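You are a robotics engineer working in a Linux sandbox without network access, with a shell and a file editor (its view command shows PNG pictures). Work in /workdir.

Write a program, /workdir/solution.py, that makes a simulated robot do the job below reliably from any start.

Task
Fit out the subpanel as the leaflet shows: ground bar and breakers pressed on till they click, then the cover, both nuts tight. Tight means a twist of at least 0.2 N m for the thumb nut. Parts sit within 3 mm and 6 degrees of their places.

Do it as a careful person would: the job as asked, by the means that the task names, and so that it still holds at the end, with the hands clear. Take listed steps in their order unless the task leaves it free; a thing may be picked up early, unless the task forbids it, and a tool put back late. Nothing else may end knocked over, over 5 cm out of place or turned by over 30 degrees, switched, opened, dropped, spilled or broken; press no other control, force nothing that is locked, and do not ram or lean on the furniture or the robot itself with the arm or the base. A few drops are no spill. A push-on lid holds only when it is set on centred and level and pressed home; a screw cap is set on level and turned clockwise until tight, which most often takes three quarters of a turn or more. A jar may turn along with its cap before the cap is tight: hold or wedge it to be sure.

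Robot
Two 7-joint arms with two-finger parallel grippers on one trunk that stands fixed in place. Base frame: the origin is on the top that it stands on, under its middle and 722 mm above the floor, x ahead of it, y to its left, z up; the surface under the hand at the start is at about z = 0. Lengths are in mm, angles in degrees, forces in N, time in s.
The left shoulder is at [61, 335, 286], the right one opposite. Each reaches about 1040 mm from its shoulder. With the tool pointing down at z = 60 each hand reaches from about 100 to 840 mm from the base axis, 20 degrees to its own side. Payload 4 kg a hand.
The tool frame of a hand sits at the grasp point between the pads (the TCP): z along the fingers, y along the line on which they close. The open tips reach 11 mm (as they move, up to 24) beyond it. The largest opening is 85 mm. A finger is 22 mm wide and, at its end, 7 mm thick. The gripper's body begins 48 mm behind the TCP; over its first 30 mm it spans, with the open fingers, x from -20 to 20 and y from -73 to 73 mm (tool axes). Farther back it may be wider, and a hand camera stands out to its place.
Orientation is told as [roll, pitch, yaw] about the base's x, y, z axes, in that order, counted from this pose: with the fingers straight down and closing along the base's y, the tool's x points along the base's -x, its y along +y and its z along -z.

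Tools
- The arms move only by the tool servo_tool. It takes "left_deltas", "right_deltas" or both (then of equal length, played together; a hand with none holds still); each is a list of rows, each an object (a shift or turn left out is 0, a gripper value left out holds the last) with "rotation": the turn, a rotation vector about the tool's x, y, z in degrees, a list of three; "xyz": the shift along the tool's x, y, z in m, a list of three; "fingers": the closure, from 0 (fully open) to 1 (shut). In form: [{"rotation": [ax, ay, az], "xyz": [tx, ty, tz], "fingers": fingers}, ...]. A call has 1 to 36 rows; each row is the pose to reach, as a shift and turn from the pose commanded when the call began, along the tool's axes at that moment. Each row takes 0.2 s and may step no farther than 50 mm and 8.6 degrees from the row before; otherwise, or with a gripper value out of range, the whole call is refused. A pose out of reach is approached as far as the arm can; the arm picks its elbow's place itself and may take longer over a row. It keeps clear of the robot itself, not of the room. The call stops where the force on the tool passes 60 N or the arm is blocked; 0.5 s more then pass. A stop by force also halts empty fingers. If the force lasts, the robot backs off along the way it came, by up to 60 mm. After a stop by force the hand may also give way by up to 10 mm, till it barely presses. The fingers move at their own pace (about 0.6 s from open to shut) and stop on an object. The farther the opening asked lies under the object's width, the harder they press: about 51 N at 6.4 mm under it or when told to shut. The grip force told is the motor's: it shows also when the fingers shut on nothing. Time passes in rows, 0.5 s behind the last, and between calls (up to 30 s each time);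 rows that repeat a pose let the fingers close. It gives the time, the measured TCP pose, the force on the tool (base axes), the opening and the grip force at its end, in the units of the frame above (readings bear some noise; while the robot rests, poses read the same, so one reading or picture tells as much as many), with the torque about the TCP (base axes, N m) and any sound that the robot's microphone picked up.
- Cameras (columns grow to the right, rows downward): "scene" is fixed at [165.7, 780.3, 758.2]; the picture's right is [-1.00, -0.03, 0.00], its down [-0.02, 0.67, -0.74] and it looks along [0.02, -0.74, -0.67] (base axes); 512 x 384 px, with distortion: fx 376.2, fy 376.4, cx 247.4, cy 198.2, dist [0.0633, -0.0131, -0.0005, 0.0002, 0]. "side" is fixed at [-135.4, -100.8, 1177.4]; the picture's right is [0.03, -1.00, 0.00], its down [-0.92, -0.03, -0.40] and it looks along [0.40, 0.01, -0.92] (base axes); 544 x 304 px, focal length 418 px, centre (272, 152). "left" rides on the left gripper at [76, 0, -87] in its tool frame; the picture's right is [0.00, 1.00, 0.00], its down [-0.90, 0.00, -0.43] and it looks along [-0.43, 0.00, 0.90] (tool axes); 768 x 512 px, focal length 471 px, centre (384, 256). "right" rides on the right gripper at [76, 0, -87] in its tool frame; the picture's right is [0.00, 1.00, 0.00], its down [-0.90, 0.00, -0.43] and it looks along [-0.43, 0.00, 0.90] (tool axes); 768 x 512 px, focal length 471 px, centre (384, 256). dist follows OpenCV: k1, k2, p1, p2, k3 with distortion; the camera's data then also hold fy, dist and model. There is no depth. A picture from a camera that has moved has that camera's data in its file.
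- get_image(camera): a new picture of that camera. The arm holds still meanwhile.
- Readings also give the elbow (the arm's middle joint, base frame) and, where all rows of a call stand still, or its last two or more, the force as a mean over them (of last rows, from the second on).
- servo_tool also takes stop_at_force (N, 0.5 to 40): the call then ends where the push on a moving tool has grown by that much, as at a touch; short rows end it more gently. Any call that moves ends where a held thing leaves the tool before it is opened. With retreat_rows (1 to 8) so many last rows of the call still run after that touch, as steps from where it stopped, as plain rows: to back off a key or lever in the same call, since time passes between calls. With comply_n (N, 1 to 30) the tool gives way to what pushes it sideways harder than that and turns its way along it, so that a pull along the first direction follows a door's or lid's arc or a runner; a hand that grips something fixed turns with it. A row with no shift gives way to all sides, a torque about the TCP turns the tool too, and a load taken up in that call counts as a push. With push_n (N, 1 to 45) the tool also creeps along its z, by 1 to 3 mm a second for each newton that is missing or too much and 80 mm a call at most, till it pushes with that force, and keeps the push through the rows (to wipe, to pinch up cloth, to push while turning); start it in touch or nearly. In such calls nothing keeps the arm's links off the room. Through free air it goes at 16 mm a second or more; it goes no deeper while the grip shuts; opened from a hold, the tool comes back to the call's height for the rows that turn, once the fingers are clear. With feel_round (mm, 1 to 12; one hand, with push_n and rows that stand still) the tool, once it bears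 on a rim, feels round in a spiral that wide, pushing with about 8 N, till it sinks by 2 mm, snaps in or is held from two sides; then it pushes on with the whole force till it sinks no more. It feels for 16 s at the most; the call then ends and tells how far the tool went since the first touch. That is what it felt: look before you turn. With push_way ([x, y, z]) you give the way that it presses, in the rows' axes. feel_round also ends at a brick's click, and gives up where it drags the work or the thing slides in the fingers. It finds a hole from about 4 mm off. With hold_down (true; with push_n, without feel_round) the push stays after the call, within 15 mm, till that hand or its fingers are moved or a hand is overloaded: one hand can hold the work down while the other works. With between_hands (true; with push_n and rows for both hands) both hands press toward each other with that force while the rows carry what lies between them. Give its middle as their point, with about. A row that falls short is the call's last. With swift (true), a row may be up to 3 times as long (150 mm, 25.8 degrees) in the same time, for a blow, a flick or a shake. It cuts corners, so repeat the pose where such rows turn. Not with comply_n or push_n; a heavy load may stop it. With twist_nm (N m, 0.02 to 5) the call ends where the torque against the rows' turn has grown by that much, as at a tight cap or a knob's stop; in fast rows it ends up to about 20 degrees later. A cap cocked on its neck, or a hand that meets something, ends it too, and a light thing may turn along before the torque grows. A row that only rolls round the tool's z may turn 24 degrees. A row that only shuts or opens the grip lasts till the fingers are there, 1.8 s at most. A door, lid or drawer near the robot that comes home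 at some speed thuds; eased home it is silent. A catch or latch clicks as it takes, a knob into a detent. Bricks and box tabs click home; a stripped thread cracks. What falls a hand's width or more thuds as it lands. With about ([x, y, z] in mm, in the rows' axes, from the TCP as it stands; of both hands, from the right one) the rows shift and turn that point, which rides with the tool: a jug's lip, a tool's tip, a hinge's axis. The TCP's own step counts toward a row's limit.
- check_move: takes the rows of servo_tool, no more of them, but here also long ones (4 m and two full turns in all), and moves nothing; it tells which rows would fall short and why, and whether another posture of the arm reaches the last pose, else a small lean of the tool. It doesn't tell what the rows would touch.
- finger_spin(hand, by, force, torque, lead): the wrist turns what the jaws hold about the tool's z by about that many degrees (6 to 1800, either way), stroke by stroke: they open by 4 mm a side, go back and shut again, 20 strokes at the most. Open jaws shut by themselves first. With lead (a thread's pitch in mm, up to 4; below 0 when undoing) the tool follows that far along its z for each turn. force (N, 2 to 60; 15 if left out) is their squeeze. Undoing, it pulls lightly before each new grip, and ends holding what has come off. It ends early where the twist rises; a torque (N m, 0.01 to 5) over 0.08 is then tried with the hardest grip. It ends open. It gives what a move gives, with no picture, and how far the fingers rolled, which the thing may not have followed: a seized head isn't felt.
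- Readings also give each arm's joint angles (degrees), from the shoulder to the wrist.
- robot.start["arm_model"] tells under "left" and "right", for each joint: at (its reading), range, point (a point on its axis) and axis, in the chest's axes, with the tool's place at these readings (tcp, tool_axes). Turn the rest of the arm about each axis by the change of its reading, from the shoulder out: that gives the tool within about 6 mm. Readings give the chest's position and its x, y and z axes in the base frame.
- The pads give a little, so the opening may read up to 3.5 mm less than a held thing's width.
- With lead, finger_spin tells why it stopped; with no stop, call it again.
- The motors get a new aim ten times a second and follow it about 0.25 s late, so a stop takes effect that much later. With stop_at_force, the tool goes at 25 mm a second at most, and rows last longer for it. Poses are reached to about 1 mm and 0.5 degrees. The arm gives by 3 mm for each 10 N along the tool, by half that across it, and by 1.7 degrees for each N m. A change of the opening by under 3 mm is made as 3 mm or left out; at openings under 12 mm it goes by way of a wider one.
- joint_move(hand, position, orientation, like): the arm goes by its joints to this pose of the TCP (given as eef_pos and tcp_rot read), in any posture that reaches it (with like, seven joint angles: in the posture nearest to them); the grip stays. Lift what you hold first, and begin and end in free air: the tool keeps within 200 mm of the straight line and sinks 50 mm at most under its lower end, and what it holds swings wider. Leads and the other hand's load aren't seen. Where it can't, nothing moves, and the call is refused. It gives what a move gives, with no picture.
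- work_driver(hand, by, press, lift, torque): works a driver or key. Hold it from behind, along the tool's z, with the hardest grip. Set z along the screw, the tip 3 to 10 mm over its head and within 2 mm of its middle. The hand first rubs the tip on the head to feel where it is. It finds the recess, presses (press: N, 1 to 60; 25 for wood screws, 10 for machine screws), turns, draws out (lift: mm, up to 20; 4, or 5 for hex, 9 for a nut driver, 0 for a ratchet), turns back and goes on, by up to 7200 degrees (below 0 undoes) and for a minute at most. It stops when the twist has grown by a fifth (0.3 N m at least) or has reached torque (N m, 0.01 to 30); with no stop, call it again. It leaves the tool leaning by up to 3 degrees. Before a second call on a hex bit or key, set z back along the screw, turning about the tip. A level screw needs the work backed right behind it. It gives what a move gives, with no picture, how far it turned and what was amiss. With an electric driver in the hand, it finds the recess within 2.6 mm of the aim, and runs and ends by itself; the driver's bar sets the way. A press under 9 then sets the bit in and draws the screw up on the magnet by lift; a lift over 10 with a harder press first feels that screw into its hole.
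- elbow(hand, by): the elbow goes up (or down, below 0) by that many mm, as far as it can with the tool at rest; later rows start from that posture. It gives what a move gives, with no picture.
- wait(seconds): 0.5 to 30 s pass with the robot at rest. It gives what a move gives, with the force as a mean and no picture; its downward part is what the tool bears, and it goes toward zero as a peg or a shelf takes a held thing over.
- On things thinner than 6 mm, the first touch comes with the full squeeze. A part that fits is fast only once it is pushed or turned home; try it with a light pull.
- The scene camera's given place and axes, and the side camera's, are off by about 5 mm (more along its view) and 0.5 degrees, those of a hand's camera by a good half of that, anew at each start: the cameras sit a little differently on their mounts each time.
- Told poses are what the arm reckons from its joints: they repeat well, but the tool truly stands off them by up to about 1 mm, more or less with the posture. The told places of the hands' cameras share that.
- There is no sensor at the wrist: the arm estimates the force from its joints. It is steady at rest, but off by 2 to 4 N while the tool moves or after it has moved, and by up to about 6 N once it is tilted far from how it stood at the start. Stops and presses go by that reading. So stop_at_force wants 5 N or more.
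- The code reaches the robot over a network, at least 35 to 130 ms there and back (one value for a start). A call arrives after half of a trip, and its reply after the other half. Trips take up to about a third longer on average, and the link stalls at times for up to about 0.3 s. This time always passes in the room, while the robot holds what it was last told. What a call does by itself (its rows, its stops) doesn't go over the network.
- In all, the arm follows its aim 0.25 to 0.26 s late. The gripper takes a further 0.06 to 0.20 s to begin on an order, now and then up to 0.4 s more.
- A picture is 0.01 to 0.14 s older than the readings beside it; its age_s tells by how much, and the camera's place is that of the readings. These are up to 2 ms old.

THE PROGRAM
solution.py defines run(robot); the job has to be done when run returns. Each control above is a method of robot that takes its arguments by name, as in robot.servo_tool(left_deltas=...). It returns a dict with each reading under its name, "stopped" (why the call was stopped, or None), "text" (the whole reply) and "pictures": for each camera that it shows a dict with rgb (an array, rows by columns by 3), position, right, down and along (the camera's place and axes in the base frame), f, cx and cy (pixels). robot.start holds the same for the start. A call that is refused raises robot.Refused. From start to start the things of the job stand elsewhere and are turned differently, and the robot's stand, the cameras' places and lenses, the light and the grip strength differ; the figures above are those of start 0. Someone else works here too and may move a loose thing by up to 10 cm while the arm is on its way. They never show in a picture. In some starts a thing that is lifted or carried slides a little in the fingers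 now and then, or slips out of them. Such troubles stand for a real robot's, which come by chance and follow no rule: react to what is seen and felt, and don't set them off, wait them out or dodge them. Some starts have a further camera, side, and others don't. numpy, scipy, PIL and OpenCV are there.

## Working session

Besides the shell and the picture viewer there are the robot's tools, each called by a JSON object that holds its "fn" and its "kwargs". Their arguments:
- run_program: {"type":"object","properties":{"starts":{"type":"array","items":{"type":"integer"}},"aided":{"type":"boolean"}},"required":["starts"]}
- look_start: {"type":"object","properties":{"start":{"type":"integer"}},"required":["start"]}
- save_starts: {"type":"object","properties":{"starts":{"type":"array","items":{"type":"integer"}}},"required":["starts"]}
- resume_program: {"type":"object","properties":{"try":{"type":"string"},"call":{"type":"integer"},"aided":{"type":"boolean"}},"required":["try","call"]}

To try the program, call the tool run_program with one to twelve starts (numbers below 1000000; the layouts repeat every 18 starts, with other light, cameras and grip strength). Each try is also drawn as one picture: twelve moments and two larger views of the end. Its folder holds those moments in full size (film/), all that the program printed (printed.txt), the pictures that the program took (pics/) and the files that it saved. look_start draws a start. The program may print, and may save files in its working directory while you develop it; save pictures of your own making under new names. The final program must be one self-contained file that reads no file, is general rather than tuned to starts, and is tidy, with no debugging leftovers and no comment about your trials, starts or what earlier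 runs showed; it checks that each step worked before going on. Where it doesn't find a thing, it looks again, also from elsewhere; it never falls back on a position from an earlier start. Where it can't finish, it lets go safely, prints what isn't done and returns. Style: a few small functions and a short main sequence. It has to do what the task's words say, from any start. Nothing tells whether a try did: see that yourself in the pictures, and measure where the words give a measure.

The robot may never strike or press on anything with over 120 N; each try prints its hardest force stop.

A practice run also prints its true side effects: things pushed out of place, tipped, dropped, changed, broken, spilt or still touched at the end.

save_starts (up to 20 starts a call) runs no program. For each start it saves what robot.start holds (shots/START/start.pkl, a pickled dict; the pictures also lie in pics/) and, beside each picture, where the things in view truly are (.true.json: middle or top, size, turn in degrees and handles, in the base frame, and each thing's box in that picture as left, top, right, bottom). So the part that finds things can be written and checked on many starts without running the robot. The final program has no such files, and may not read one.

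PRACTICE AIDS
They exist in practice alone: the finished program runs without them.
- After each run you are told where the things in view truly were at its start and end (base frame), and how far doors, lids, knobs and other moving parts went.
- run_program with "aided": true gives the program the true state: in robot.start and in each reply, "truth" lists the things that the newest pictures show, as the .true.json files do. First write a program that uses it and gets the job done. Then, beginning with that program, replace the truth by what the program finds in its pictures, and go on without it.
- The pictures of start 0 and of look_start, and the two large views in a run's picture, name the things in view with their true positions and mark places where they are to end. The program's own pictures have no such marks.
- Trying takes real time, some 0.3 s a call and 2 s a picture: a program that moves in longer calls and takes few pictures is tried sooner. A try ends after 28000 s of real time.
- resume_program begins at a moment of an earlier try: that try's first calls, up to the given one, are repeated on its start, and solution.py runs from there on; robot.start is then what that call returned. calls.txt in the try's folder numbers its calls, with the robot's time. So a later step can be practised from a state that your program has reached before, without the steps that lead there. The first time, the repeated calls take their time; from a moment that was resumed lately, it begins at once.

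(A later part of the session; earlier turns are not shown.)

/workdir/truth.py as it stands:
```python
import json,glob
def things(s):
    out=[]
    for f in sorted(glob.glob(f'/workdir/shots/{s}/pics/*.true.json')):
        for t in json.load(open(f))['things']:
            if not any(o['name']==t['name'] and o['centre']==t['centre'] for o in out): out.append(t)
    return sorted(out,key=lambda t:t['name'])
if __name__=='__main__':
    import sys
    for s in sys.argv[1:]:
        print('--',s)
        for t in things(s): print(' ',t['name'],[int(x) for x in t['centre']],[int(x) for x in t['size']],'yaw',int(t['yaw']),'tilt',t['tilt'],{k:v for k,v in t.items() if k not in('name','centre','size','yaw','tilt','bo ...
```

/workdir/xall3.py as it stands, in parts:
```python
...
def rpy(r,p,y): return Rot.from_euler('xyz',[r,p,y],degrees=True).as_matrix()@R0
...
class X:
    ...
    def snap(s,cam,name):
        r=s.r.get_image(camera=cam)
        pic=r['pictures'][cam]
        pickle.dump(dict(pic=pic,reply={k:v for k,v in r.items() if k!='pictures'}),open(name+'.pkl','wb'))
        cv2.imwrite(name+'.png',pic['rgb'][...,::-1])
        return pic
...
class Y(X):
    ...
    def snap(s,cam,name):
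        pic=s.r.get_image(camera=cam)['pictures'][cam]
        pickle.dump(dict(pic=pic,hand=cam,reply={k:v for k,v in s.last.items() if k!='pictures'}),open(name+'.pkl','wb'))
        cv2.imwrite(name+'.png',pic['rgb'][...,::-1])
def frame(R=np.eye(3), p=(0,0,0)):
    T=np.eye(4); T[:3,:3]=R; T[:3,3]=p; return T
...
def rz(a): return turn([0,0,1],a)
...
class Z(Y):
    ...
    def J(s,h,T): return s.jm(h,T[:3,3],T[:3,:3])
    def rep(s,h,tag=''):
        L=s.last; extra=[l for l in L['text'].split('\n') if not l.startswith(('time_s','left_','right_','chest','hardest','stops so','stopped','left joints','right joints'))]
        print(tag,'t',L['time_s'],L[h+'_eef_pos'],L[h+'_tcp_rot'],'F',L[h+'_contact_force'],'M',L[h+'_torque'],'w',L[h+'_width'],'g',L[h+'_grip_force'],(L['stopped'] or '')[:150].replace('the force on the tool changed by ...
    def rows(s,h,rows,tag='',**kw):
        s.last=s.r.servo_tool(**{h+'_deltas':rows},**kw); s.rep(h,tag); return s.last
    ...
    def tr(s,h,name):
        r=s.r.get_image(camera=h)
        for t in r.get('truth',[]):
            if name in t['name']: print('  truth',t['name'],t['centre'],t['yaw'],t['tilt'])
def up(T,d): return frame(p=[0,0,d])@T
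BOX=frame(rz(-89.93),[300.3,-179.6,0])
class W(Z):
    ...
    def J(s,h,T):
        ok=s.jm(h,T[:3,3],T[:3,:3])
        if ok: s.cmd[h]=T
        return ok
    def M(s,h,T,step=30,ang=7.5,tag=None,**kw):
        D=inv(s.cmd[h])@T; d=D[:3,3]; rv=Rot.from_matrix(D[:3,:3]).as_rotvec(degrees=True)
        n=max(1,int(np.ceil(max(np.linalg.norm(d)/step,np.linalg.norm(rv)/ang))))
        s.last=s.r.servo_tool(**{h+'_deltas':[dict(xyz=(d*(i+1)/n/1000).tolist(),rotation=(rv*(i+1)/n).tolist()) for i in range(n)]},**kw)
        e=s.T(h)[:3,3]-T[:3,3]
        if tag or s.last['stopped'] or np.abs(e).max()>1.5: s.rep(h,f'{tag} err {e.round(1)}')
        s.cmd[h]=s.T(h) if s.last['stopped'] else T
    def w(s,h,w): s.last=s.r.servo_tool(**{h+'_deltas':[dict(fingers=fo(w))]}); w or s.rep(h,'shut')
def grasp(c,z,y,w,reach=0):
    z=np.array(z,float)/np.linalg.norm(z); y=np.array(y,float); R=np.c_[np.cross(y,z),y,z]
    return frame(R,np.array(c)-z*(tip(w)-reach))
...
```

View /workdir/start0/pics/000_scene.png

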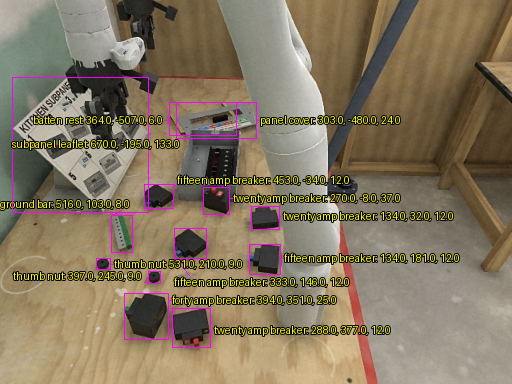

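View /workdir/start0/pics/000_left.png

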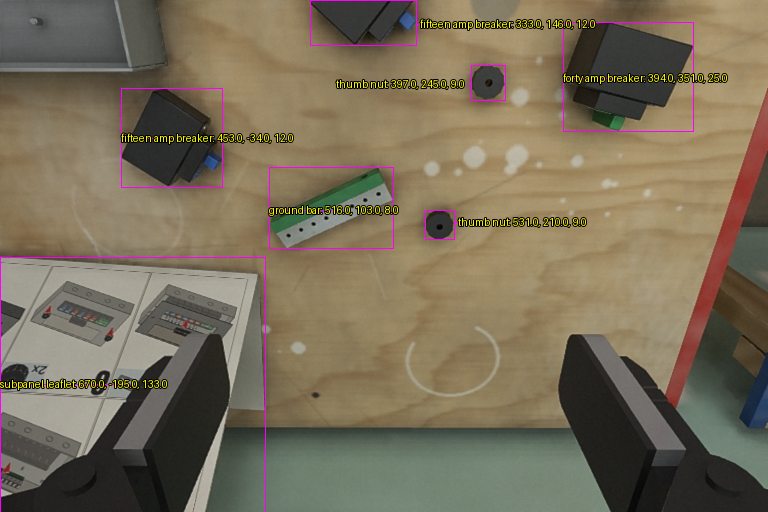

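View /workdir/start0/pics/000_right.png

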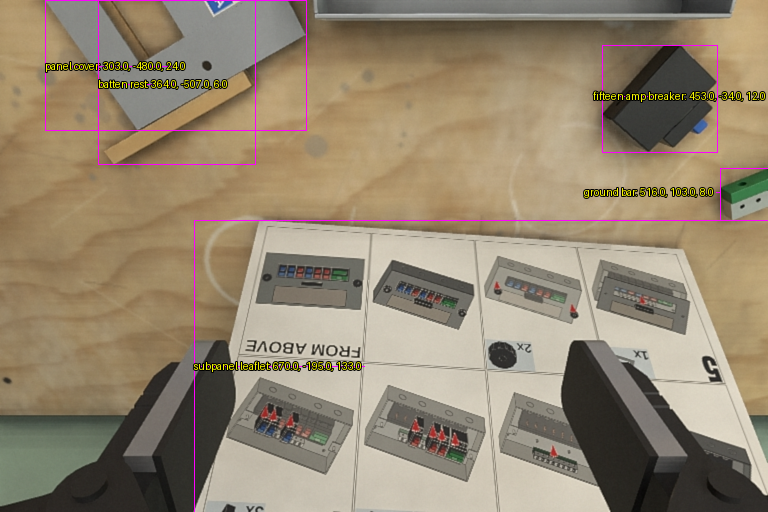

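```bash
cd /workdir; python truth.py 0 1 2 3 4 5 6 7 8 9 10 11 12 13 14 15 16 17; cat solution.py | tail -60; cat cal2.py cal3.py | head -120
```

```text
-- 0
  batten rest [364, -507, 6] [150, 234, 12] yaw -63 tilt 0 
  fifteen amp breaker [453, -34, 12] [24, 72, 74] yaw -130 tilt 90 
  fifteen amp breaker [134, 181, 12] [24, 72, 74] yaw 170 tilt 90 
  fifteen amp breaker [333, 146, 12] [24, 72, 74] yaw -135 tilt 90 
  forty amp breaker [394, 351, 25] [50, 72, 74] yaw 162 tilt 90 
  ground bar [516, 103, 8] [120, 16, 32] yaw 116 tilt 96 
  panel cover [303, -480, 24] [290, 170, 24] yaw 26 tilt 0 
  subpanel leaflet [670, -195, 133] [420, 193, 265] yaw -94 tilt 0 
  thumb nut [531, 210, 9] [27, 27, 17] yaw -15 tilt 0 
  thumb nut [397, 245, 9] [27, 27, 17] yaw -66 tilt 0 
  twenty amp breaker [270, -8, 37] [24, 72, 74] yaw 68 tilt 0 
  twenty amp breaker [134, 32, 12] [24, 72, 74] yaw 96 tilt 90 
  twenty amp breaker [288, 377, 12] [24, 72, 74] yaw -79 tilt 90 
-- 1
  fifteen amp breaker [133, -16, 12] [24, 72, 74] yaw -83 tilt 90 
  fifteen amp breaker [331, 179, 12] [24, 72, 74] yaw 146 tilt 90 
  fifteen amp breaker [477, 180, 12] [24, 72, 74] yaw -32 tilt 90 
  forty amp breaker [145, 196, 25] [50, 72, 74] yaw 20 tilt 90 
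  ground bar [400, 313, 8] [120, 16, 32] yaw -176 tilt 96 
  panel cover [217, -579, 20] [290, 170, 24] yaw 138 tilt 3 
  subpanel leaflet [546, -290, 133] [420, 193, 265] yaw -80 tilt 0 
  thumb nut [562, -33, 9] [27, 27, 17] yaw 75 tilt 0 
  thumb nut [429, -29, 9] [27, 27, 17] yaw -22 tilt 0 
  twenty amp breaker [241, 304, 12] [24, 72, 74] yaw 161 tilt 90 
  twenty amp breaker [360, 67, 12] [24, 72, 74] yaw 95 tilt 90 
  twenty amp breaker [231, 27, 12] [24, 72, 74] yaw 89 tilt 90 
-- 2
  batten rest [334, -449, 6] [150, 234, 12] yaw -96 tilt 0 
  fifteen amp breaker [22, 109, 12] [24, 72, 74] yaw 8 tilt 90 
  fifteen amp breaker [387, 168, 12] [24, 72, 74] yaw 35 tilt 90 
  fifteen amp breaker [19, 217, 12] [24, 72, 74] yaw 81 tilt 90 
  forty amp breaker [496, 195, 25] [50, 72, 74] yaw 152 tilt 90 
  ground bar [426, -118, 8] [120, 16, 32] yaw -32 tilt 96 
  panel cover [323, -477, 20] [290, 170, 24] yaw -75 tilt 3 
  subpanel leaflet [617, -196, 133] [420, 193, 265] yaw -85 tilt 0 
  thumb nut [116, 105, 9] [27, 27, 17] yaw 18 tilt 0 
  thumb nut [450, 67, 9] [27, 27, 17] yaw 160 tilt 0 
  twenty amp breaker [286, 340, 12] [24, 72, 74] yaw -135 tilt 90 
  twenty amp breaker [429, 355, 12] [24, 72, 74] yaw 121 tilt 90 
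  twenty amp breaker [383, 7, 12] [24, 72, 74] yaw -90 tilt 90 
-- 3
  batten rest [327, -542, 6] [150, 234, 12] yaw -65 tilt 0 
  fifteen amp breaker [470, -148, 12] [24, 72, 74] yaw -100 tilt 90 
  fifteen amp breaker [391, 87, 12] [24, 72, 74] yaw -105 tilt 90 
  fifteen amp breaker [240, 158, 12] [24, 72, 74] yaw -85 tilt 90 
  forty amp breaker [342, -53, 25] [50, 72, 74] yaw 137 tilt 90 
  ground bar [241, 17, 8] [120, 16, 32] yaw 77 tilt 96 
  panel cover [318, -605, 21] [290, 170, 24] yaw 111 tilt 4 
  subpanel leaflet [669, -320, 133] [420, 193, 265] yaw -95 tilt 0 
  thumb nut [213, -102, 9] [27, 27, 17] yaw 123 tilt 0 
  thumb nut [462, -26, 9] [27, 27, 17] yaw -168 tilt 0 
  twenty amp breaker [596, 36, 12] [24, 72, 74] yaw -62 tilt 90 
  twenty amp breaker [70, 108, 12] [24, 72, 74] yaw 163 tilt 90 
  twenty amp breaker [91, -94, 12] [24, 72, 74] yaw 180 tilt 90 
-- 4
  fifteen amp breaker [260, 275, 12] [24, 72, 74] yaw -22 tilt 90 
  fifteen amp breaker [602, 193, 12] [24, 72, 74] yaw 1 tilt 90 
  fifteen amp breaker [284, 445, 12] [24, 72, 74] yaw 27 tilt 90 
  forty amp breaker [474, 452, 25] [50, 72, 74] yaw 137 tilt 90 
  ground bar [120, 205, 8] [120, 16, 32] yaw -124 tilt 96 
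  panel cover [363, -372, 22] [290, 170, 24] yaw 3 tilt 2 
  subpanel leaflet [660, -93, 133] [420, 193, 265] yaw -86 tilt 0 
  thumb nut [276, 172, 9] [27, 27, 17] yaw -34 tilt 0 
  thumb nut [374, 125, 9] [27, 27, 17] yaw 112 tilt 0 
  twenty amp breaker [470, 113, 12] [24, 72, 74] yaw -75 tilt 90 
  twenty amp breaker [449, -98, 12] [24, 72, 74] yaw -116 tilt 90 
  twenty amp breaker [483, 319, 12] [24, 72, 74] yaw -29 tilt 90 
-- 5
  batten rest [374, -449, 6] [150, 234, 12] yaw -78 tilt 0 
  fifteen amp breaker [184, 61, 12] [24, 72, 74] yaw 117 tilt 90 
  fifteen amp breaker [313, 62, 12] [24, 72, 74] yaw -44 tilt 90 
  fifteen amp breaker [363, 301, 12] [24, 72, 74] yaw -34 tilt 90 
  forty amp breaker [157, 207, 25] [50, 72, 74] yaw 45 tilt 90 
  ground bar [575, 246, 8] [120, 16, 32] yaw 158 tilt 96 
  panel cover [314, -499, 23] [290, 170, 24] yaw -176 tilt 2 
  subpanel leaflet [647, -232, 133] [420, 193, 265] yaw -91 tilt 0 
  thumb nut [191, 340, 9] [27, 27, 17] yaw 146 tilt 0 
  thumb nut [291, 161, 9] [27, 27, 17] yaw -36 tilt 0 
  twenty amp breaker [524, 130, 12] [24, 72, 74] yaw 4 tilt 90 
  twenty amp breaker [381, 181, 12] [24, 72, 74] yaw 82 tilt 90 
  twenty amp breaker [454, 2, 12] [24, 72, 74] yaw 159 tilt 90 
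-- 6
  batten rest [369, -195, 6] [150, 234, 12] yaw -81 tilt 0 
  fifteen amp breaker [153, 557, 12] [24, 72, 74] yaw -74 tilt 90 
  fifteen amp breaker [110, 217, 12] [24, 72, 74] yaw -9 tilt 90 
  fifteen amp breaker [584, 408, 12] [24, 72, 74] yaw 88 tilt 90 
  forty amp breaker [410, 658, 25] [50, 72, 74] yaw -90 tilt 90 
  ground bar [462, 125, 8] [120, 16, 32] yaw 43 tilt 96 
  panel cover [321, -248, 21] [290, 170, 24] yaw -78 tilt 3 
  subpanel leaflet [646, 62, 133] [420, 193, 265] yaw -90 tilt 0 
  thumb nut [165, 296, 9] [27, 27, 17] yaw -122 tilt 0 
  thumb nut [343, 310, 9] [27, 27, 17] yaw -4 tilt 0 
  twenty amp breaker [264, 644, 12] [24, 72, 74] yaw -6 tilt 90 
  twenty amp breaker [105, 441, 12] [24, 72, 74] yaw -162 tilt 90 
  twenty amp breaker [406, 392, 12] [24, 72, 74] yaw 167 tilt 90 
-- 7
  fifteen amp breaker [382, 352, 12] [24, 72, 74] yaw -52 tilt 90 
  fifteen amp breaker [477, 182, 12] [24, 72, 74] yaw 96 tilt 90 
  fifteen amp breaker [501, 106, 12] [24, 72, 74] yaw 173 tilt 90 
  forty amp breaker [355, 469, 25] [50, 72, 74] yaw -168 tilt 90 
  ground bar [99, 179, 8] [120, 16, 32] yaw 126 tilt 96 
  panel cover [265, -302, 23] [290, 170, 24] yaw 106 tilt 4 
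  subpanel leaflet [677, -50, 133] [420, 193, 265] yaw -89 tilt 0 
  thumb nut [275, 538, 9] [27, 27, 17] yaw -119 tilt 0 
  thumb nut [366, 234, 9] [27, 27, 17] yaw -19 tilt 0 
  twenty amp breaker [528, 290, 12] [24, 72, 74] yaw -115 tilt 90 
  twenty amp breaker [260, 181, 37] [24, 72, 74] yaw -85 tilt 0 
  twenty amp breaker [219, 408, 12] [24, 72, 74] yaw -23 tilt 90 
-- 8
  fifteen amp breaker [575, 152, 12] [24, 72, 74] yaw -109 tilt 90 
  fifteen amp breaker [112, 202, 12] [24, 72, 74] yaw -68 tilt 90 
  fifteen amp breaker [368, 340, 12] [24, 72, 74] yaw 90 tilt 90 
  forty amp breaker [183, -45, 25] [50, 72, 74] yaw -110 tilt 90 
  ground bar [253, 99, 8] [120, 16, 32] yaw 159 tilt 96 
  panel cover [881, -68, 19] [290, 170, 24] yaw 3 tilt 3 
  subpanel leaflet [651, 336, 133] [420, 193, 265] yaw -4 tilt 0 
  thumb nut [98, 10, 9] [27, 27, 17] yaw -92 tilt 0 
  thumb nut [80, -117, 9] [27, 27, 17] yaw 165 tilt 0 
  twenty amp breaker [118, -202, 12] [24, 72, 74] yaw 167 tilt 90 
  twenty amp breaker [406, -226, 12] [24, 72, 74] yaw -66 tilt 90 
  twenty amp breaker [375, 65, 12] [24, 72, 74] yaw -83 tilt 90 
-- 9
  fifteen amp breaker [218, 219, 12] [24, 72, 74] yaw -20 tilt 90 
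  fifteen amp breaker [486, 77, 12] [24, 72, 74] yaw 4 tilt 90 
  fifteen amp breaker [382, 184, 12] [24, 72, 74] yaw 76 tilt 90 
  forty amp breaker [211, 356, 25] [50, 72, 74] yaw 167 tilt 90 
  ground bar [163, 72, 8] [120, 16, 32] yaw -50 tilt 96 
  panel cover [297, -412, 24] [290, 170, 24] yaw -159 tilt 8 
  subpanel leaflet [678, -39, 133] [420, 193, 265] yaw -91 tilt 0 
  thumb nut [326, 292, 9] [27, 27, 17] yaw 165 tilt 0 
  thumb nut [298, 150, 9] [27, 27, 17] yaw 164 tilt 0 
  twenty amp breaker [333, 407, 12] [24, 72, 74] yaw -6 tilt 90 
  twenty amp breaker [477, -195, 12] [24, 72, 74] yaw -126 tilt 90 
  twenty amp breaker [515, 177, 12] [24, 72, 74] yaw 83 tilt 90 
-- 10
  batten rest [502, -457, 6] [150, 234, 12] yaw -53 tilt 0 
  fifteen amp breaker [134, -15, 12] [24, 72, 74] yaw -166 tilt 90 
  fifteen amp breaker [106, 208, 12] [24, 72, 74] yaw -17 tilt 90 
  fifteen amp breaker [-81, -115, 12] [24, 72, 74] yaw -25 tilt 90 
  forty amp breaker [-36, 166, 25] [50, 72, 74] yaw 164 tilt 90 
  ground bar [318, 64, 8] [120, 16, 32] yaw -31 tilt 96 
  panel cover [486, -492, 24] [290, 170, 24] yaw -95 tilt 4 
  subpanel leaflet [650, 10, 133] [420, 193, 265] yaw -47 tilt 0 
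  thumb nut [267, 1, 9] [27, 27, 17] yaw -61 tilt 0 
  thumb nut [130, -166, 9] [27, 27, 17] yaw 159 tilt 0 
  twenty amp breaker [305, 202, 12] [24, 72, 74] yaw -137 tilt 90 
  twenty amp breaker [181, 114, 12] [24, 72, 74] yaw -70 tilt 90 
  twenty amp breaker [428, -64, 12] [24, 72, 74] yaw 72 tilt 90 
-- 11
  batten rest [338, -577, 6] [150, 234, 12] yaw -94 tilt 0 
  fifteen amp breaker [159, 71, 12] [24, 72, 74] yaw 89 tilt 90 
  fifteen amp breaker [452, -319, 12] [24, 72, 74] yaw -146 tilt 90 
  fifteen amp breaker [536, 109, 12] [24, 72, 74] yaw 104 tilt 90 
  forty amp breaker [261, 68, 25] [50, 72, 74] yaw -83 tilt 90 
  ground bar [459, -115, 8] [120, 16, 32] yaw -55 tilt 96 
  panel cover [268, -649, 21] [290, 170, 24] yaw -54 tilt 3 
  subpanel leaflet [665, -306, 133] [420, 193, 265] yaw -94 tilt 0 
  thumb nut [133, -90, 9] [27, 27, 17] yaw 67 tilt 0 
  thumb nut [486, -4, 9] [27, 27, 17] yaw -22 tilt 0 
  twenty amp breaker [148, 201, 12] [24, 72, 74] yaw 95 tilt 90 
  twenty amp breaker [369, 27, 12] [24, 72, 74] yaw 141 tilt 90 
  twenty amp breaker [450, 231, 12] [24, 72, 74] yaw -21 tilt 90 
-- 12
  batten rest [285, -416, 6] [150, 234, 12] yaw -87 tilt 0 
  fifteen amp breaker [472, 81, 12] [24, 72, 74] yaw -51 tilt 90 
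  fifteen amp breaker [263, 85, 37] [24, 72, 74] yaw -96 tilt 0 
  fifteen amp breaker [172, 357, 12] [24, 72, 74] yaw 175 tilt 90 
  forty amp breaker [346, 332, 25] [50, 72, 74] yaw 7 tilt 90 
  ground bar [519, 295, 8] [120, 16, 32] yaw -136 tilt 96 
  panel cover [283, -515, 22] [290, 170, 24] yaw -28 tilt 4 
  subpanel leaflet [660, -117, 133] [420, 193, 265] yaw -95 tilt 0 
  thumb nut [348, 421, 9] [27, 27, 17] yaw 133 tilt 0 
  thumb nut [227, 262, 9] [27, 27, 17] yaw 174 tilt 0 
  twenty amp breaker [150, 170, 12] [24, 72, 74] yaw 159 tilt 90 
  twenty amp breaker [169, -128, 37] [24, 72, 74] yaw -2 tilt 0 
  twenty amp breaker [324, 151, 12] [24, 72, 74] yaw -60 tilt 90 
-- 13
  fifteen amp breaker [97, 147, 12] [24, 72, 74] yaw 141 tilt 90 
  fifteen amp breaker [386, 204, 12] [24, 72, 74] yaw -33 tilt 90 
  fifteen amp breaker [431, 388, 12] [24, 72, 74] yaw 41 tilt 90 
  forty amp breaker [288, 469, 25] [50, 72, 74] yaw -85 tilt 90 
  ground bar [565, 191, 8] [120, 16, 32] yaw -148 tilt 96 
  panel cover [320, -398, 24] [290, 170, 24] yaw 38 tilt 0 
  subpanel leaflet [655, -124, 133] [420, 193, 265] yaw -78 tilt 0 
  thumb nut [416, 55, 9] [27, 27, 17] yaw 140 tilt 0 
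  thumb nut [282, 205, 9] [27, 27, 17] yaw 142 tilt 0 
  twenty amp breaker [237, 353, 12] [24, 72, 74] yaw 34 tilt 90 
  twenty amp breaker [202, 104, 37] [24, 72, 74] yaw -82 tilt 0 
  twenty amp breaker [456, -75, 12] [24, 72, 74] yaw -6 tilt 90 
-- 14
  fifteen amp breaker [280, 59, 12] [24, 72, 74] yaw 11 tilt 90 
  fifteen amp breaker [432, -29, 12] [24, 72, 74] yaw 123 tilt 90 
  fifteen amp breaker [237, 186, 12] [24, 72, 74] yaw -60 tilt 90 
  forty amp breaker [422, -279, 25] [50, 72, 74] yaw -115 tilt 90 
  ground bar [428, 82, 8] [120, 16, 32] yaw 180 tilt 96 
  panel cover [882, -202, 24] [290, 170, 24] yaw -82 tilt 1 
  subpanel leaflet [680, 298, 133] [420, 193, 265] yaw -7 tilt 0 
  thumb nut [445, -190, 9] [27, 27, 17] yaw -95 tilt 0 
  thumb nut [357, -147, 9] [27, 27, 17] yaw 118 tilt 0 
  twenty amp breaker [288, -277, 12] [24, 72, 74] yaw -101 tilt 90 
  twenty amp breaker [684, 102, 12] [24, 72, 74] yaw 173 tilt 90 
  twenty amp breaker [126, -68, 12] [24, 72, 74] yaw 153 tilt 90 
-- 15
  batten rest [241, -59, 6] [150, 234, 12] yaw -75 tilt 0 
  fifteen amp breaker [451, 401, 12] [24, 72, 74] yaw -105 tilt 90 
  fifteen amp breaker [412, 487, 12] [24, 72, 74] yaw 150 tilt 90 
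  fifteen amp breaker [448, 652, 12] [24, 72, 74] yaw -39 tilt 90 
  forty amp breaker [177, 693, 25] [50, 72, 74] yaw 108 tilt 90 
  ground bar [568, 468, 8] [120, 16, 32] yaw 35 tilt 96 
  panel cover [247, -28, 24] [290, 170, 24] yaw -173 tilt 0 
  subpanel leaflet [644, 125, 133] [420, 193, 265] yaw -82 tilt 0 
  thumb nut [66, 497, 9] [27, 27, 17] yaw -22 tilt 0 
  thumb nut [115, 558, 9] [27, 27, 17] yaw -72 tilt 0 
  twenty amp breaker [257, 451, 12] [24, 72, 74] yaw 153 tilt 90 
  twenty amp breaker [445, 211, 12] [24, 72, 74] yaw -75 tilt 90 
  twenty amp breaker [284, 563, 12] [24, 72, 74] yaw 97 tilt 90 
-- 16
  fifteen amp breaker [477, 455, 12] [24, 72, 74] yaw 158 tilt 90 
  fifteen amp breaker [359, 352, 12] [24, 72, 74] yaw -153 tilt 90 
  fifteen amp breaker [441, 236, 12] [24, 72, 74] yaw -18 tilt 90 
  forty amp breaker [542, 356, 25] [50, 72, 74] yaw 86 tilt 90 
  ground bar [192, 433, 8] [120, 16, 32] yaw -107 tilt 96 
  panel cover [344, -420, 21] [290, 170, 24] yaw -38 tilt 4 
  subpanel leaflet [658, 32, 133] [420, 193, 265] yaw -84 tilt 0 
  thumb nut [364, 479, 9] [27, 27, 17] yaw 139 tilt 0 
  thumb nut [350, 246, 9] [27, 27, 17] yaw 112 tilt 0 
  twenty amp breaker [146, 223, 12] [24, 72, 74] yaw -60 tilt 90 
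  twenty amp breaker [434, 159, 12] [24, 72, 74] yaw -116 tilt 90 
  twenty amp breaker [460, -31, 12] [24, 72, 74] yaw 98 tilt 90 
-- 17
  fifteen amp breaker [327, 81, 12] [24, 72, 74] yaw -17 tilt 90 
  fifteen amp breaker [148, 72, 12] [24, 72, 74] yaw 6 tilt 90 
  fifteen amp breaker [447, 63, 12] [24, 72, 74] yaw -111 tilt 90 
  forty amp breaker [140, -94, 25] [50, 72, 74] yaw 43 tilt 90 
  ground bar [229, 208, 8] [120, 16, 32] yaw -84 tilt 96 
  panel cover [927, -162, 24] [290, 170, 24] yaw -56 tilt 2 
  subpanel leaflet [685, 290, 133] [420, 193, 265] yaw -5 tilt 0 
  thumb nut [311, 6, 9] [27, 27, 17] yaw 33 tilt 0 
  thumb nut [360, -74, 9] [27, 27, 17] yaw -175 tilt 0 
  twenty amp breaker [312, -252, 12] [24, 72, 74] yaw -132 tilt 90 
  twenty amp breaker [336, 215, 12] [24, 72, 74] yaw 112 tilt 90 
  twenty amp breaker [503, -204, 12] [24, 72, 74] yaw 163 tilt 90 
    def T(s,h): p,R=s.pose(h); return frame(R,p)
    def G(s,h,T,f=None,**kw): return s.go(h,T[:3,3],T[:3,:3],f,**kw)
    def J(s,h,T): return s.jm(h,T[:3,3],T[:3,:3])
    def rep(s,h,tag=''):
        L=s.last; extra=[l for l in L['text'].split('\n') if not l.startswith(('time_s','left_','right_','chest','hardest','stops so','stopped','left joints','right joints'))]
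        print(tag,'t',L['time_s'],L[h+'_eef_pos'],L[h+'_tcp_rot'],'F',L[h+'_contact_force'],'M',L[h+'_torque'],'w',L[h+'_width'],'g',L[h+'_grip_force'],(L['stopped'] or '')[:150].replace('the force on the tool changed by as much as was asked; the commanded pose now lies on','F'),extra or '')
    def rows(s,h,rows,tag='',**kw):
        s.last=s.r.servo_tool(**{h+'_deltas':rows},**kw); s.rep(h,tag); return s.last
    def grip(s,h,f): return s.rows(h,[dict(fingers=f)]*2,'grip%.2f'%f)
    def tr(s,h,name):
        r=s.r.get_image(camera=h)
        for t in r.get('truth',[]):
            if name in t['name']: print('  truth',t['name'],t['centre'],t['yaw'],t['tilt'])
def up(T,d): return frame(p=[0,0,d])@T
BOX=frame(rz(-89.93),[300.3,-179.6,0])
class W(Z):
    cmd={}
    def J(s,h,T):
        ok=s.jm(h,T[:3,3],T[:3,:3])
        if ok: s.cmd[h]=T
        return ok
    def M(s,h,T,step=30,ang=7.5,tag=None,**kw):
        D=inv(s.cmd[h])@T; d=D[:3,3]; rv=Rot.from_matrix(D[:3,:3]).as_rotvec(degrees=True)
        n=max(1,int(np.ceil(max(np.linalg.norm(d)/step,np.linalg.norm(rv)/ang))))
        s.last=s.r.servo_tool(**{h+'_deltas':[dict(xyz=(d*(i+1)/n/1000).tolist(),rotation=(rv*(i+1)/n).tolist()) for i in range(n)]},**kw)
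        e=s.T(h)[:3,3]-T[:3,3]
        if tag or s.last['stopped'] or np.abs(e).max()>1.5: s.rep(h,f'{tag} err {e.round(1)}')
        s.cmd[h]=s.T(h) if s.last['stopped'] else T
    def w(s,h,w): s.last=s.r.servo_tool(**{h+'_deltas':[dict(fingers=fo(w))]}); w or s.rep(h,'shut')
def grasp(c,z,y,w,reach=0):
    z=np.array(z,float)/np.linalg.norm(z); y=np.array(y,float); R=np.c_[np.cross(y,z),y,z]
    return frame(R,np.array(c)-z*(tip(w)-reach))
def camup(T,G):
    return G if (T@G)[2,0]>0 else G@frame(rz(180))
def run(robot):
    x=W(robot); h='left'; x.cmd[h]=x.T(h)
    U=frame(rz(25.9+180),[450,170,0])
    G=grasp([0,0,22],[0,0,-1],[0,1,0],12)
    x.M(h,U@G,15,tag='down'); x.w(h,0); x.M(h,up(U@G,140))
    S=BOX@frame(p=[0,50,0])@G
    x.J(h,up(S,130)); x.M(h,up(S,16)); x.M(h,up(S,-3),2,tag='touch',stop_at_force=6)
    for i in range(10):
        x.M(h,up(x.cmd[h],-3),tag='step')
        if x.last[h+'_contact_force'][2]>45 or 'heard' in x.last['text']: break
    x.M(h,x.T(h)); x.w(h,20); x.rep(h); x.M(h,up(S,130)); x.tr(h,'bar')
    x.J(h,frame(rpy(0,0,90),[400,400,300]))
    h='right'; C=frame(rz(26.37),[303.6,-480.1,12]); G=grasp([0,12.5,5],[0,0,-1],[0,1,0],12)
    x.w(h,30); x.J(h,up(C@G,90)); x.M(h,C@G,15,tag='down'); x.w(h,0); x.M(h,up(C@G,130),tag='lift'); x.snap(h,'heldcov')
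    S=up(BOX,66)@G
    x.J(h,up(S,80)); x.M(h,up(S,22),tag='pre'); x.tr(h,'cover'); x.M(h,up(S,-4),2,tag='set',stop_at_force=5); x.tr(h,'cover')
    x.rows(h,[{}]*3,'feel',push_n=8,feel_round=3); x.tr(h,'cover'); x.cmd[h]=x.T(h)
    x.w(h,30); x.M(h,up(S,120)); x.snap(h,'donecov'); x.tr(h,'cover')
    x.J(h,frame(rpy(0,0,-90),[400,-450,300]))
    h='left'; N=frame(rz(0),[531,210,0]); G=grasp([0,0,5],[0,0,-1],[0,1,0],25)
    x.w(h,45); x.J(h,up(N@G,90)); x.M(h,N@G,15,tag='down'); x.w(h,0); x.M(h,up(N@G,140)); x.snap(h,'heldnut')
    S=BOX@frame(rz(0),[-129.2,0,68])@G
    x.J(h,up(S,80)); x.M(h,up(S,20)); x.snap(h,'prenut'); x.M(h,up(S,-2),2,tag='set',stop_at_force=6); x.tr(h,'nut')
    for i in range(4):
        x.last=robot.finger_spin(hand=h,by=720,force=15,torque=.3,lead=1.); x.rep(h,'spin'); x.tr(h,'nut')
    x.snap(h,'donenut')
from eng import *
from mont import mont
from cal1 import show,boxpose
np.set_printoptions(precision=2,suppress=True,linewidth=150)
P0=pickle.load(open('par1.pkl','rb'))
HE={k:v for k,v in P0.items() if len(k)==3 and k[1]=='h' and k[2].isdigit()}
def lv(n):
    v=loadv(n); v.T=v.T0@tw(np.array([HE[v.hand[0]+'h%d'%i] for i in range(6)])); return v
def ortho(v,T,c,z,half=12,px=.1):
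    g=np.arange(-half,half,px); X,Y=np.meshgrid(g+c[0],-g+c[1])
    uv=v.proj(at(T,np.stack([X,Y,0*X+z],-1)))[0].astype(np.float32)
    return cv2.remap(v.rgb,uv[...,0],uv[...,1],cv2.INTER_CUBIC)
if __name__=='__main__':
    T=boxpose(P0); V=[lv(f'rbox{i}') for i in range(9)]+[lv(f'rboxn{i}') for i in range(3)]+[lv(f'lbox{i}') for i in range(3)]
    rows=[]
    for nm,c,zs in [('stab',(-12.7,-9),np.arange(26,33,.5)),('stab1',(-88.9,-9),np.arange(26,33,.5)),('pin',(-45,50),np.arange(10,22,.5)),('pin',(45,50),np.arange(10,22,.5)),('stud',(129,0),np.arange(76,90,.5)),('stud',(-129,0),np.arange(76,90,.5))]:
        best=[]
        for z in zs:
            I=np.array([ortho(v,T,c,z).astype(float) for v in V]); m=np.median(I,0)
            g=cv2.GaussianBlur(m.mean(2),(0,0),3); best.append(((cv2.Sobel(g,-1,1,0)**2+cv2.Sobel(g,-1,0,1)**2)[30:-30,30:-30].sum(),z,m))
        _,z,m=max(best,key=lambda b:b[0]); print(nm,c,z); m=m.astype(np.uint8).copy()
        for k in range(0,240,10): m[120,k]=m[k,120]=(0,0,255); m[119:122,k]=(0,0,255); m[k,119:122]=(0,0,255)
        rows.append(m[...,::-1])
    mont(rows,'v/m.png',6)
    def brk(w):
        def f(p): return [block(p['bw'+w],p['bl'],(0,p['bh']),'dark'),block(p['nw'+w],(p['n0'],p['n1']),(p['bh'],p['nh']),'dark'),block(p['tw'+w],(p['t0'],p['t1']),(p['nh'],p['th']),{'a':'red','b':'green','c':'blue'}[w]),block(p['lw'+w],(p['l0'],p['l1']),(p['nh'],p['nh']+.05),{'a':'red','b':'green','c':'blue'}[w])]
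        return f
    par=dict(HE,bwa=12,bwb=25,bwc=12,nwa=11.5,nwb=24,nwc=11.5,twa=6,twb=19,twc=6,lwa=11,lwb=23,lwc=11,bl=36,bh=50,n0=-22,n1=22,nh=63,t0=-13,t1=-2,th=74,l0=5,l1=20,xa=270,ya=-8,aa=68,xb=394,yb=351,ab=162,xc=333,yc=146,ac=-135,za=0,zb=25,zc=12)
    def ps(w,ry): return lambda p: frame(rz(p['a'+w])@Rot.from_euler('y',ry,degrees=True).as_matrix(),[p['x'+w],p['y'+w],p['z'+w]])@frame(p=[0,0,-37 if ry else 0])
    Va=[lv(n) for n in 'lup0 lup1 lup2 luptop'.split()];Vb=[lv(n) for n in 'lb400 lb401 lb402 lb403 lb40top'.split()];Vc=[lv(n) for n in 'lb150 lb151 lb152 lb153 lb15top'.split()]
    import itertools
    for w,VV in (('b',Vb),('c',Vc)):
        best=[]
        for ry,da in itertools.product((90,-90),(0,90,180,270)):
            q=dict(par); q['a'+w]+=da; sh=Shape(brk(w)(q)); best.append((sum(len(measure(v,sh,ps(w,ry)(q),4)[0]) for v in VV),ry,da))
        print(w,sorted(best)[-2:]); _,ry,da=max(best); par['a'+w]+=da; par['ry'+w]=ry
    fa,fb,fc=brk('a'),brk('b'),brk('c')
    O=[(v,fa,ps('a',0)) for v in Va]+[(v,fb,ps('b',par['ryb'])) for v in Vb]+[(v,fc,ps('c',par['ryc'])) for v in Vc]
    par=bundle(par,'xa ya aa xb yb ab xc yc ac'.split(),O,Rs=(8,5))
    par=bundle(par,[k for k in par if k not in HE and k not in('ryb','ryc','za')],O,Rs=(5,3,2,2)); show(par,[k for k in par if k not in HE])
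from cal2 import *
def bar(p): return [block(p['gl'],p['gw'],(0,p['gh']),'green'),block(p['sl'],p['sw'],(p['gh'],p['sh']),'steel')]
par=dict(HE,gl=60,gw=8,gh=12,sl=60,sw=6,sh=31,x=516,y=103,z=8,a=116,t=96)
pb=lambda p: frame(rz(p['a'])@Rot.from_euler('x',p['t'],degrees=True).as_matrix(),[p['x'],p['y'],p['z']])@frame(p=[0,0,-16])
V=[lv(n) for n in 'lbar0 lbar1 lbar2 lbar3 lbartop'.split()]; O=[(v,bar,pb) for v in V]
par=bundle(par,'x y z a t'.split(),O,Rs=(8,5)); par=bundle(par,[k for k in par if k not in HE],O,Rs=(4,3,2,2)); show(par,[k for k in par if k not in HE])
ims=[draw(V[i],Shape(bar(par)),pb(par),2.,crop=([0,0,16],170,100)) for i in (2,3)]
def nut(p): return [peg(0,0,p['r'],(p['z0'],p['h']),'dark'),peg(0,0,p['hr'],(p['h'],p['h']+.02),'hole')]
par=dict(HE,r=13.5,z0=2,h=17,hr=3,x=397,y=245,a=-66)
pn=lambda p: frame(rz(p['a']),[p['x'],p['y'],0])
V=[lv(n) for n in 'lnut0 lnut1 lnuttop'.split()]; O=[(v,nut,pn) for v in V]
par=bundle(par,'x y'.split(),O,Rs=(8,5)); par=bundle(par,[k for k in par if k not in HE],O,Rs=(4,3,2,2)); show(par,[k for k in par if k not in HE])
ims+=[draw(V[i],Shape(nut(par)),pn(par),6,crop=([0,0,8],55,40)) for i in (0,2)]
def cover(p):
    z=(0,2); return [block(p['L'],(p['w1'],p['W']),z,'grey'),block(p['L'],(-p['W'],p['w0']),z,'grey'),block((-p['L'],-p['wl']),p['W'],z,'grey'),block((p['wl'],p['L']),p['W'],z,'grey'),
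      block(p['hl'],(p['h0'],p['h1']),(2,p['hh']),'dark'),block(p['pl'],(p['p0'],p['p1']),(2,2.03),'paper'),peg(p['ox'],p['oy'],p['or'],(2,2.03),'hole'),peg(-p['ox'],p['oy'],p['or'],(2,2.03),'hole')]+[block(((i-4)*25.4+p['g'],(i-4+n)*25.4-p['g']),(p['c0'],p['c1']),(2,2.06),c) for i,n,c in [(0,2,'green'),(2,1,'red'),(3,1,'red'),(4,1,'blue'),(5,1,'red'),(6,1,'blue'),(7,1,'blue')]]
par=dict(HE,L=145,W=85,w0=-48,w1=-4,wl=102,hl=30,h0=7,h1=17,hh=24,pl=102,p0=25,p1=78,ox=129,oy=0,g=1,c0=26,c1=45,x=303,y=-480,z=12,a=26,rx=0,ry=0); par['or']=4
pc=lambda p: frame(Rot.from_euler('xyz',[p['rx'],p['ry'],p['a']],degrees=True).as_matrix(),[p['x'],p['y'],p['z']])
V=[lv(f'rcov{i}') for i in range(5)]; O=[(v,cover,pc) for v in V]
par=bundle(par,'x y z a'.split(),O,Rs=(8,5)); par=bundle(par,[k for k in par if k not in HE],O,Rs=(5,4,3,2,2)); show(par,[k for k in par if k not in HE])
ims+=[draw(V[i],Shape(cover(par)),pc(par),1.6,crop=([-60,0,0],210,130)) for i in (1,3)]
mont(ims,'v/m.png',2)
```

```bash
cd /workdir; cp xall3.py solution.py; cat >> solution.py <<'EOF'
def find(x,h,name,near):
    r=x.r.get_image(camera=h)
    T=[t for t in r.get('truth',[]) if name in t['name']]
    t=min(T,key=lambda t:np.hypot(*(np.array(t['centre'][:2])-near))); print('found',t['name'],t['centre'],t['yaw'],t['tilt']); return t
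def run(robot):
    x=W(robot); h='left'; x.cmd[h]=x.T(h); x.cmd['right']=x.T('right')
    x.J('right',frame(rpy(0,0,-90),[400,-450,300]))
    G=grasp([0,0,5],[0,0,-1],[0,1,0],25)
    for near,sx in (((397,245),-129.2),((531,210),129.2)):
        N=frame(rz(0),[*near,0]); x.w(h,45); x.J(h,up(N@G,140))
        t=find(x,h,'nut',near); N=frame(rz(0),[*t['centre'][:2],0]); x.M(h,up(N@G,60))
        t=find(x,h,'nut',near); N=frame(rz(0),[*t['centre'][:2],0])
        x.M(h,N@G,15,tag='down'); x.w(h,0); x.M(h,up(N@G,140)); x.snap(h,'heldnut')
        S=BOX@frame(rz(0),[sx,0,66])@G
        x.J(h,up(S,80)); x.M(h,up(S,22)); x.snap(h,'prenut%d'%sx); x.tr(h,'nut'); x.M(h,up(S,-2),2,tag='set',stop_at_force=6); x.tr(h,'nut')
        if sx>0:
            x.rows(h,[{}]*3,'feel',push_n=8,feel_round=3); x.tr(h,'nut')
        for i in range(3):
            x.last=robot.finger_spin(hand=h,by=720,force=15,torque=.3,lead=1.); x.rep(h,'spin'); x.tr(h,'nut')
        x.snap(h,'donenut%d'%sx); x.cmd[h]=x.T(h); x.M(h,up(x.T(h),100))
EOF
```

```text
(no output)
```

{"fn": "run_program", "kwargs": {"starts": [18], "aided": true}}

```text
start 18: the program ran to its end; ended at 344 s after 51 calls; force stops 0; side effects: none; picture: runs/008_start18/film.png
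truly, at the start (base frame, mm): panel cover middle [303.0, -480.0, 24.0], turned 26.0 degrees; forty amp breaker middle [394.0, 351.0, 25.0], turned 162.0 degrees; twenty amp breaker middle [270.0, -8.0, 37.0], turned 68.0 degrees; twenty amp breaker middle [134.0, 32.0, 12.0], turned 96.0 degrees; fifteen amp breaker middle [453.0, -34.0, 12.0], turned -130.0 degrees; twenty amp breaker middle [288.0, 377.0, 12.0], turned -79.0 degrees; fifteen amp breaker middle [134.0, 181.0, 12.0], turned 170.0 degrees; fifteen amp breaker middle [333.0, 146.0, 12.0], turned -135.0 degrees; ground bar middle [516.0, 103.0, 8.0], turned 116.0 degrees; thumb nut middle [531.0, 210.0, 9.0], turned -15.0 degrees; thumb nut middle [397.0, 245.0, 9.0], turned -66.0 degrees; subpanel leaflet middle [670.0, -195.0, 133.0], turned -94.0 degrees; batten rest middle [364.0, -507.0, 6.0], turned -63.0 degrees
truly, at the end (base frame, mm): panel cover middle [303.0, -480.0, 24.0], turned 26.0 degrees; forty amp breaker middle [394.0, 351.0, 25.0], turned 162.0 degrees; twenty amp breaker middle [270.0, -8.0, 37.0], turned 68.0 degrees; twenty amp breaker middle [134.0, 32.0, 12.0], turned 96.0 degrees; fifteen amp breaker middle [453.0, -34.0, 12.0], turned -130.0 degrees; twenty amp breaker middle [288.0, 377.0, 12.0], turned -79.0 degrees; fifteen amp breaker middle [134.0, 181.0, 12.0], turned 170.0 degrees; fifteen amp breaker middle [333.0, 146.0, 12.0], turned -135.0 degrees; ground bar middle [516.0, 103.0, 8.0], turned 116.0 degrees; thumb nut middle [335.0, -248.0, 13.0], turned 128.0 degrees; thumb nut middle [300.0, -51.0, 77.0], turned -156.0 degrees; batten rest middle [364.0, -507.0, 6.0], turned -63.0 degrees; subpanel leaflet middle [670.0, -195.0, 133.0], turned -94.0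 degrees
 [-0.5 -0.3 -0.9] t 212.6 [530.5, 209.7, 28.2] [0.1, 0.3, -0.1] F [1.4, -0.3, 0.8] M [0.14, 0.08, 0.05] w 45.2 g 0.0  
shut t 213.8 [530.9, 209.8, 29.3] [0.1, 0.2, -0.1] F [-0.6, -0.6, 1.0] M [0.09, -0.08, -0.03] w 25.8 g 41.5  
refused left [ 300. -309.  175.] [ 74.  61.  22.  30. 161. -90.  26.] it found no way there; nothing moved
refused left [ 300. -309.  175.] [ 79.  63.  43.  31. 142. -93.  32.] it found no way there; nothing moved
refused left [ 300. -309.  175.] [  61.   65.  -43.   29. -142.  -93.   10.] it found no way there; nothing moved
None err [3.5 9.1 0.4] t 221.8 [304.0, -299.7, 117.5] [0.1, -0.1, -88.3] F [1.0, -0.1, 0.8] M [0.01, 0.14, -0.06] w 25.8 g 42.0  ['left hand out of reach, approached as far as the arm can: row 20 (row 20: joint 7 at its end (1 is at the shoulder); short by 10.0 mm and 2.0 degrees)']
  truth thumb nut [304.0, -300.0, 97.0] -103.0 0
  truth thumb nut [300.0, -51.0, 77.0] -156.0 0
set err [ 3.8  9.6 16.9] t 224.1 [304.3, -299.2, 110.0] [0.1, -0.1, -88.2] F [1.8, 0.2, -0.1] M [0.26, 0.12, -0.01] w 25.8 g 41.3 stopped in row 7 (left hand): F the row's line, as far along as th 
  truth thumb nut [304.0, -299.0, 90.0] -103.0 0
  truth thumb nut [300.0, -51.0, 77.0] -156.0 0
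feel t 229.4 [302.8, -295.7, 105.3] [-0.1, -1.2, -88.2] F [0.5, 1.2, 2.6] M [-0.18, -0.01, 0.03] w 25.8 g 41.7 stopped in row 3 (left hand): it sank and bears again, or is held from two sides; the commanded pose is now the measured one ['the left tool went since the first touch: [-1.0, 4.3, -5.8]']
  truth thumb nut [302.0, -296.0, 85.0] -103.0 4
  truth thumb nut [300.0, -51.0, 77.0] -156.0 0
spin t 246.5 [299.9, -296.5, 102.6] [0.1, 1.2, 92.0] F [0.5, -0.3, 0.5] M [0.14, 0.32, 0.03] w 4.9 g 41.5 the grip shut on nothing ['fingers rolled: 0.0', 'strokes: 0']
  truth thumb nut [335.0, -248.0, 13.0] 128.0 180
  truth thumb nut [300.0, -51.0, 77.0] -156.0 0
spin t 296.4 [300.5, -309.2, 100.8] [0.5, 0.6, 105.3] F [0.5, 0.3, 1.2] M [-0.08, 0.16, -0.17] w 11.0 g 0.0 it turns too hard, or the strokes slip, at about 0.23 N m ['fingers rolled: 140.0', 'strokes: 7']
  truth thumb nut [335.0, -248.0, 13.0] 128.0 180
  truth thumb nut [300.0, -51.0, 77.0] -156.0 0
spin t 342.1 [299.4, -308.9, 100.0] [0.2, 0.0, 177.3] F [0.3, -0.5, 1.7] M [0.11, -0.01, -0.09] w 12.2 g 0.0 the twist at the wrist rose to the torque asked for ['fingers rolled: 216.0', 'strokes: 6']
  truth thumb nut [335.0, -248.0, 13.0] 128.0 180
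  truth thumb nut [300.0, -51.0, 77.0] -156.0 0
```

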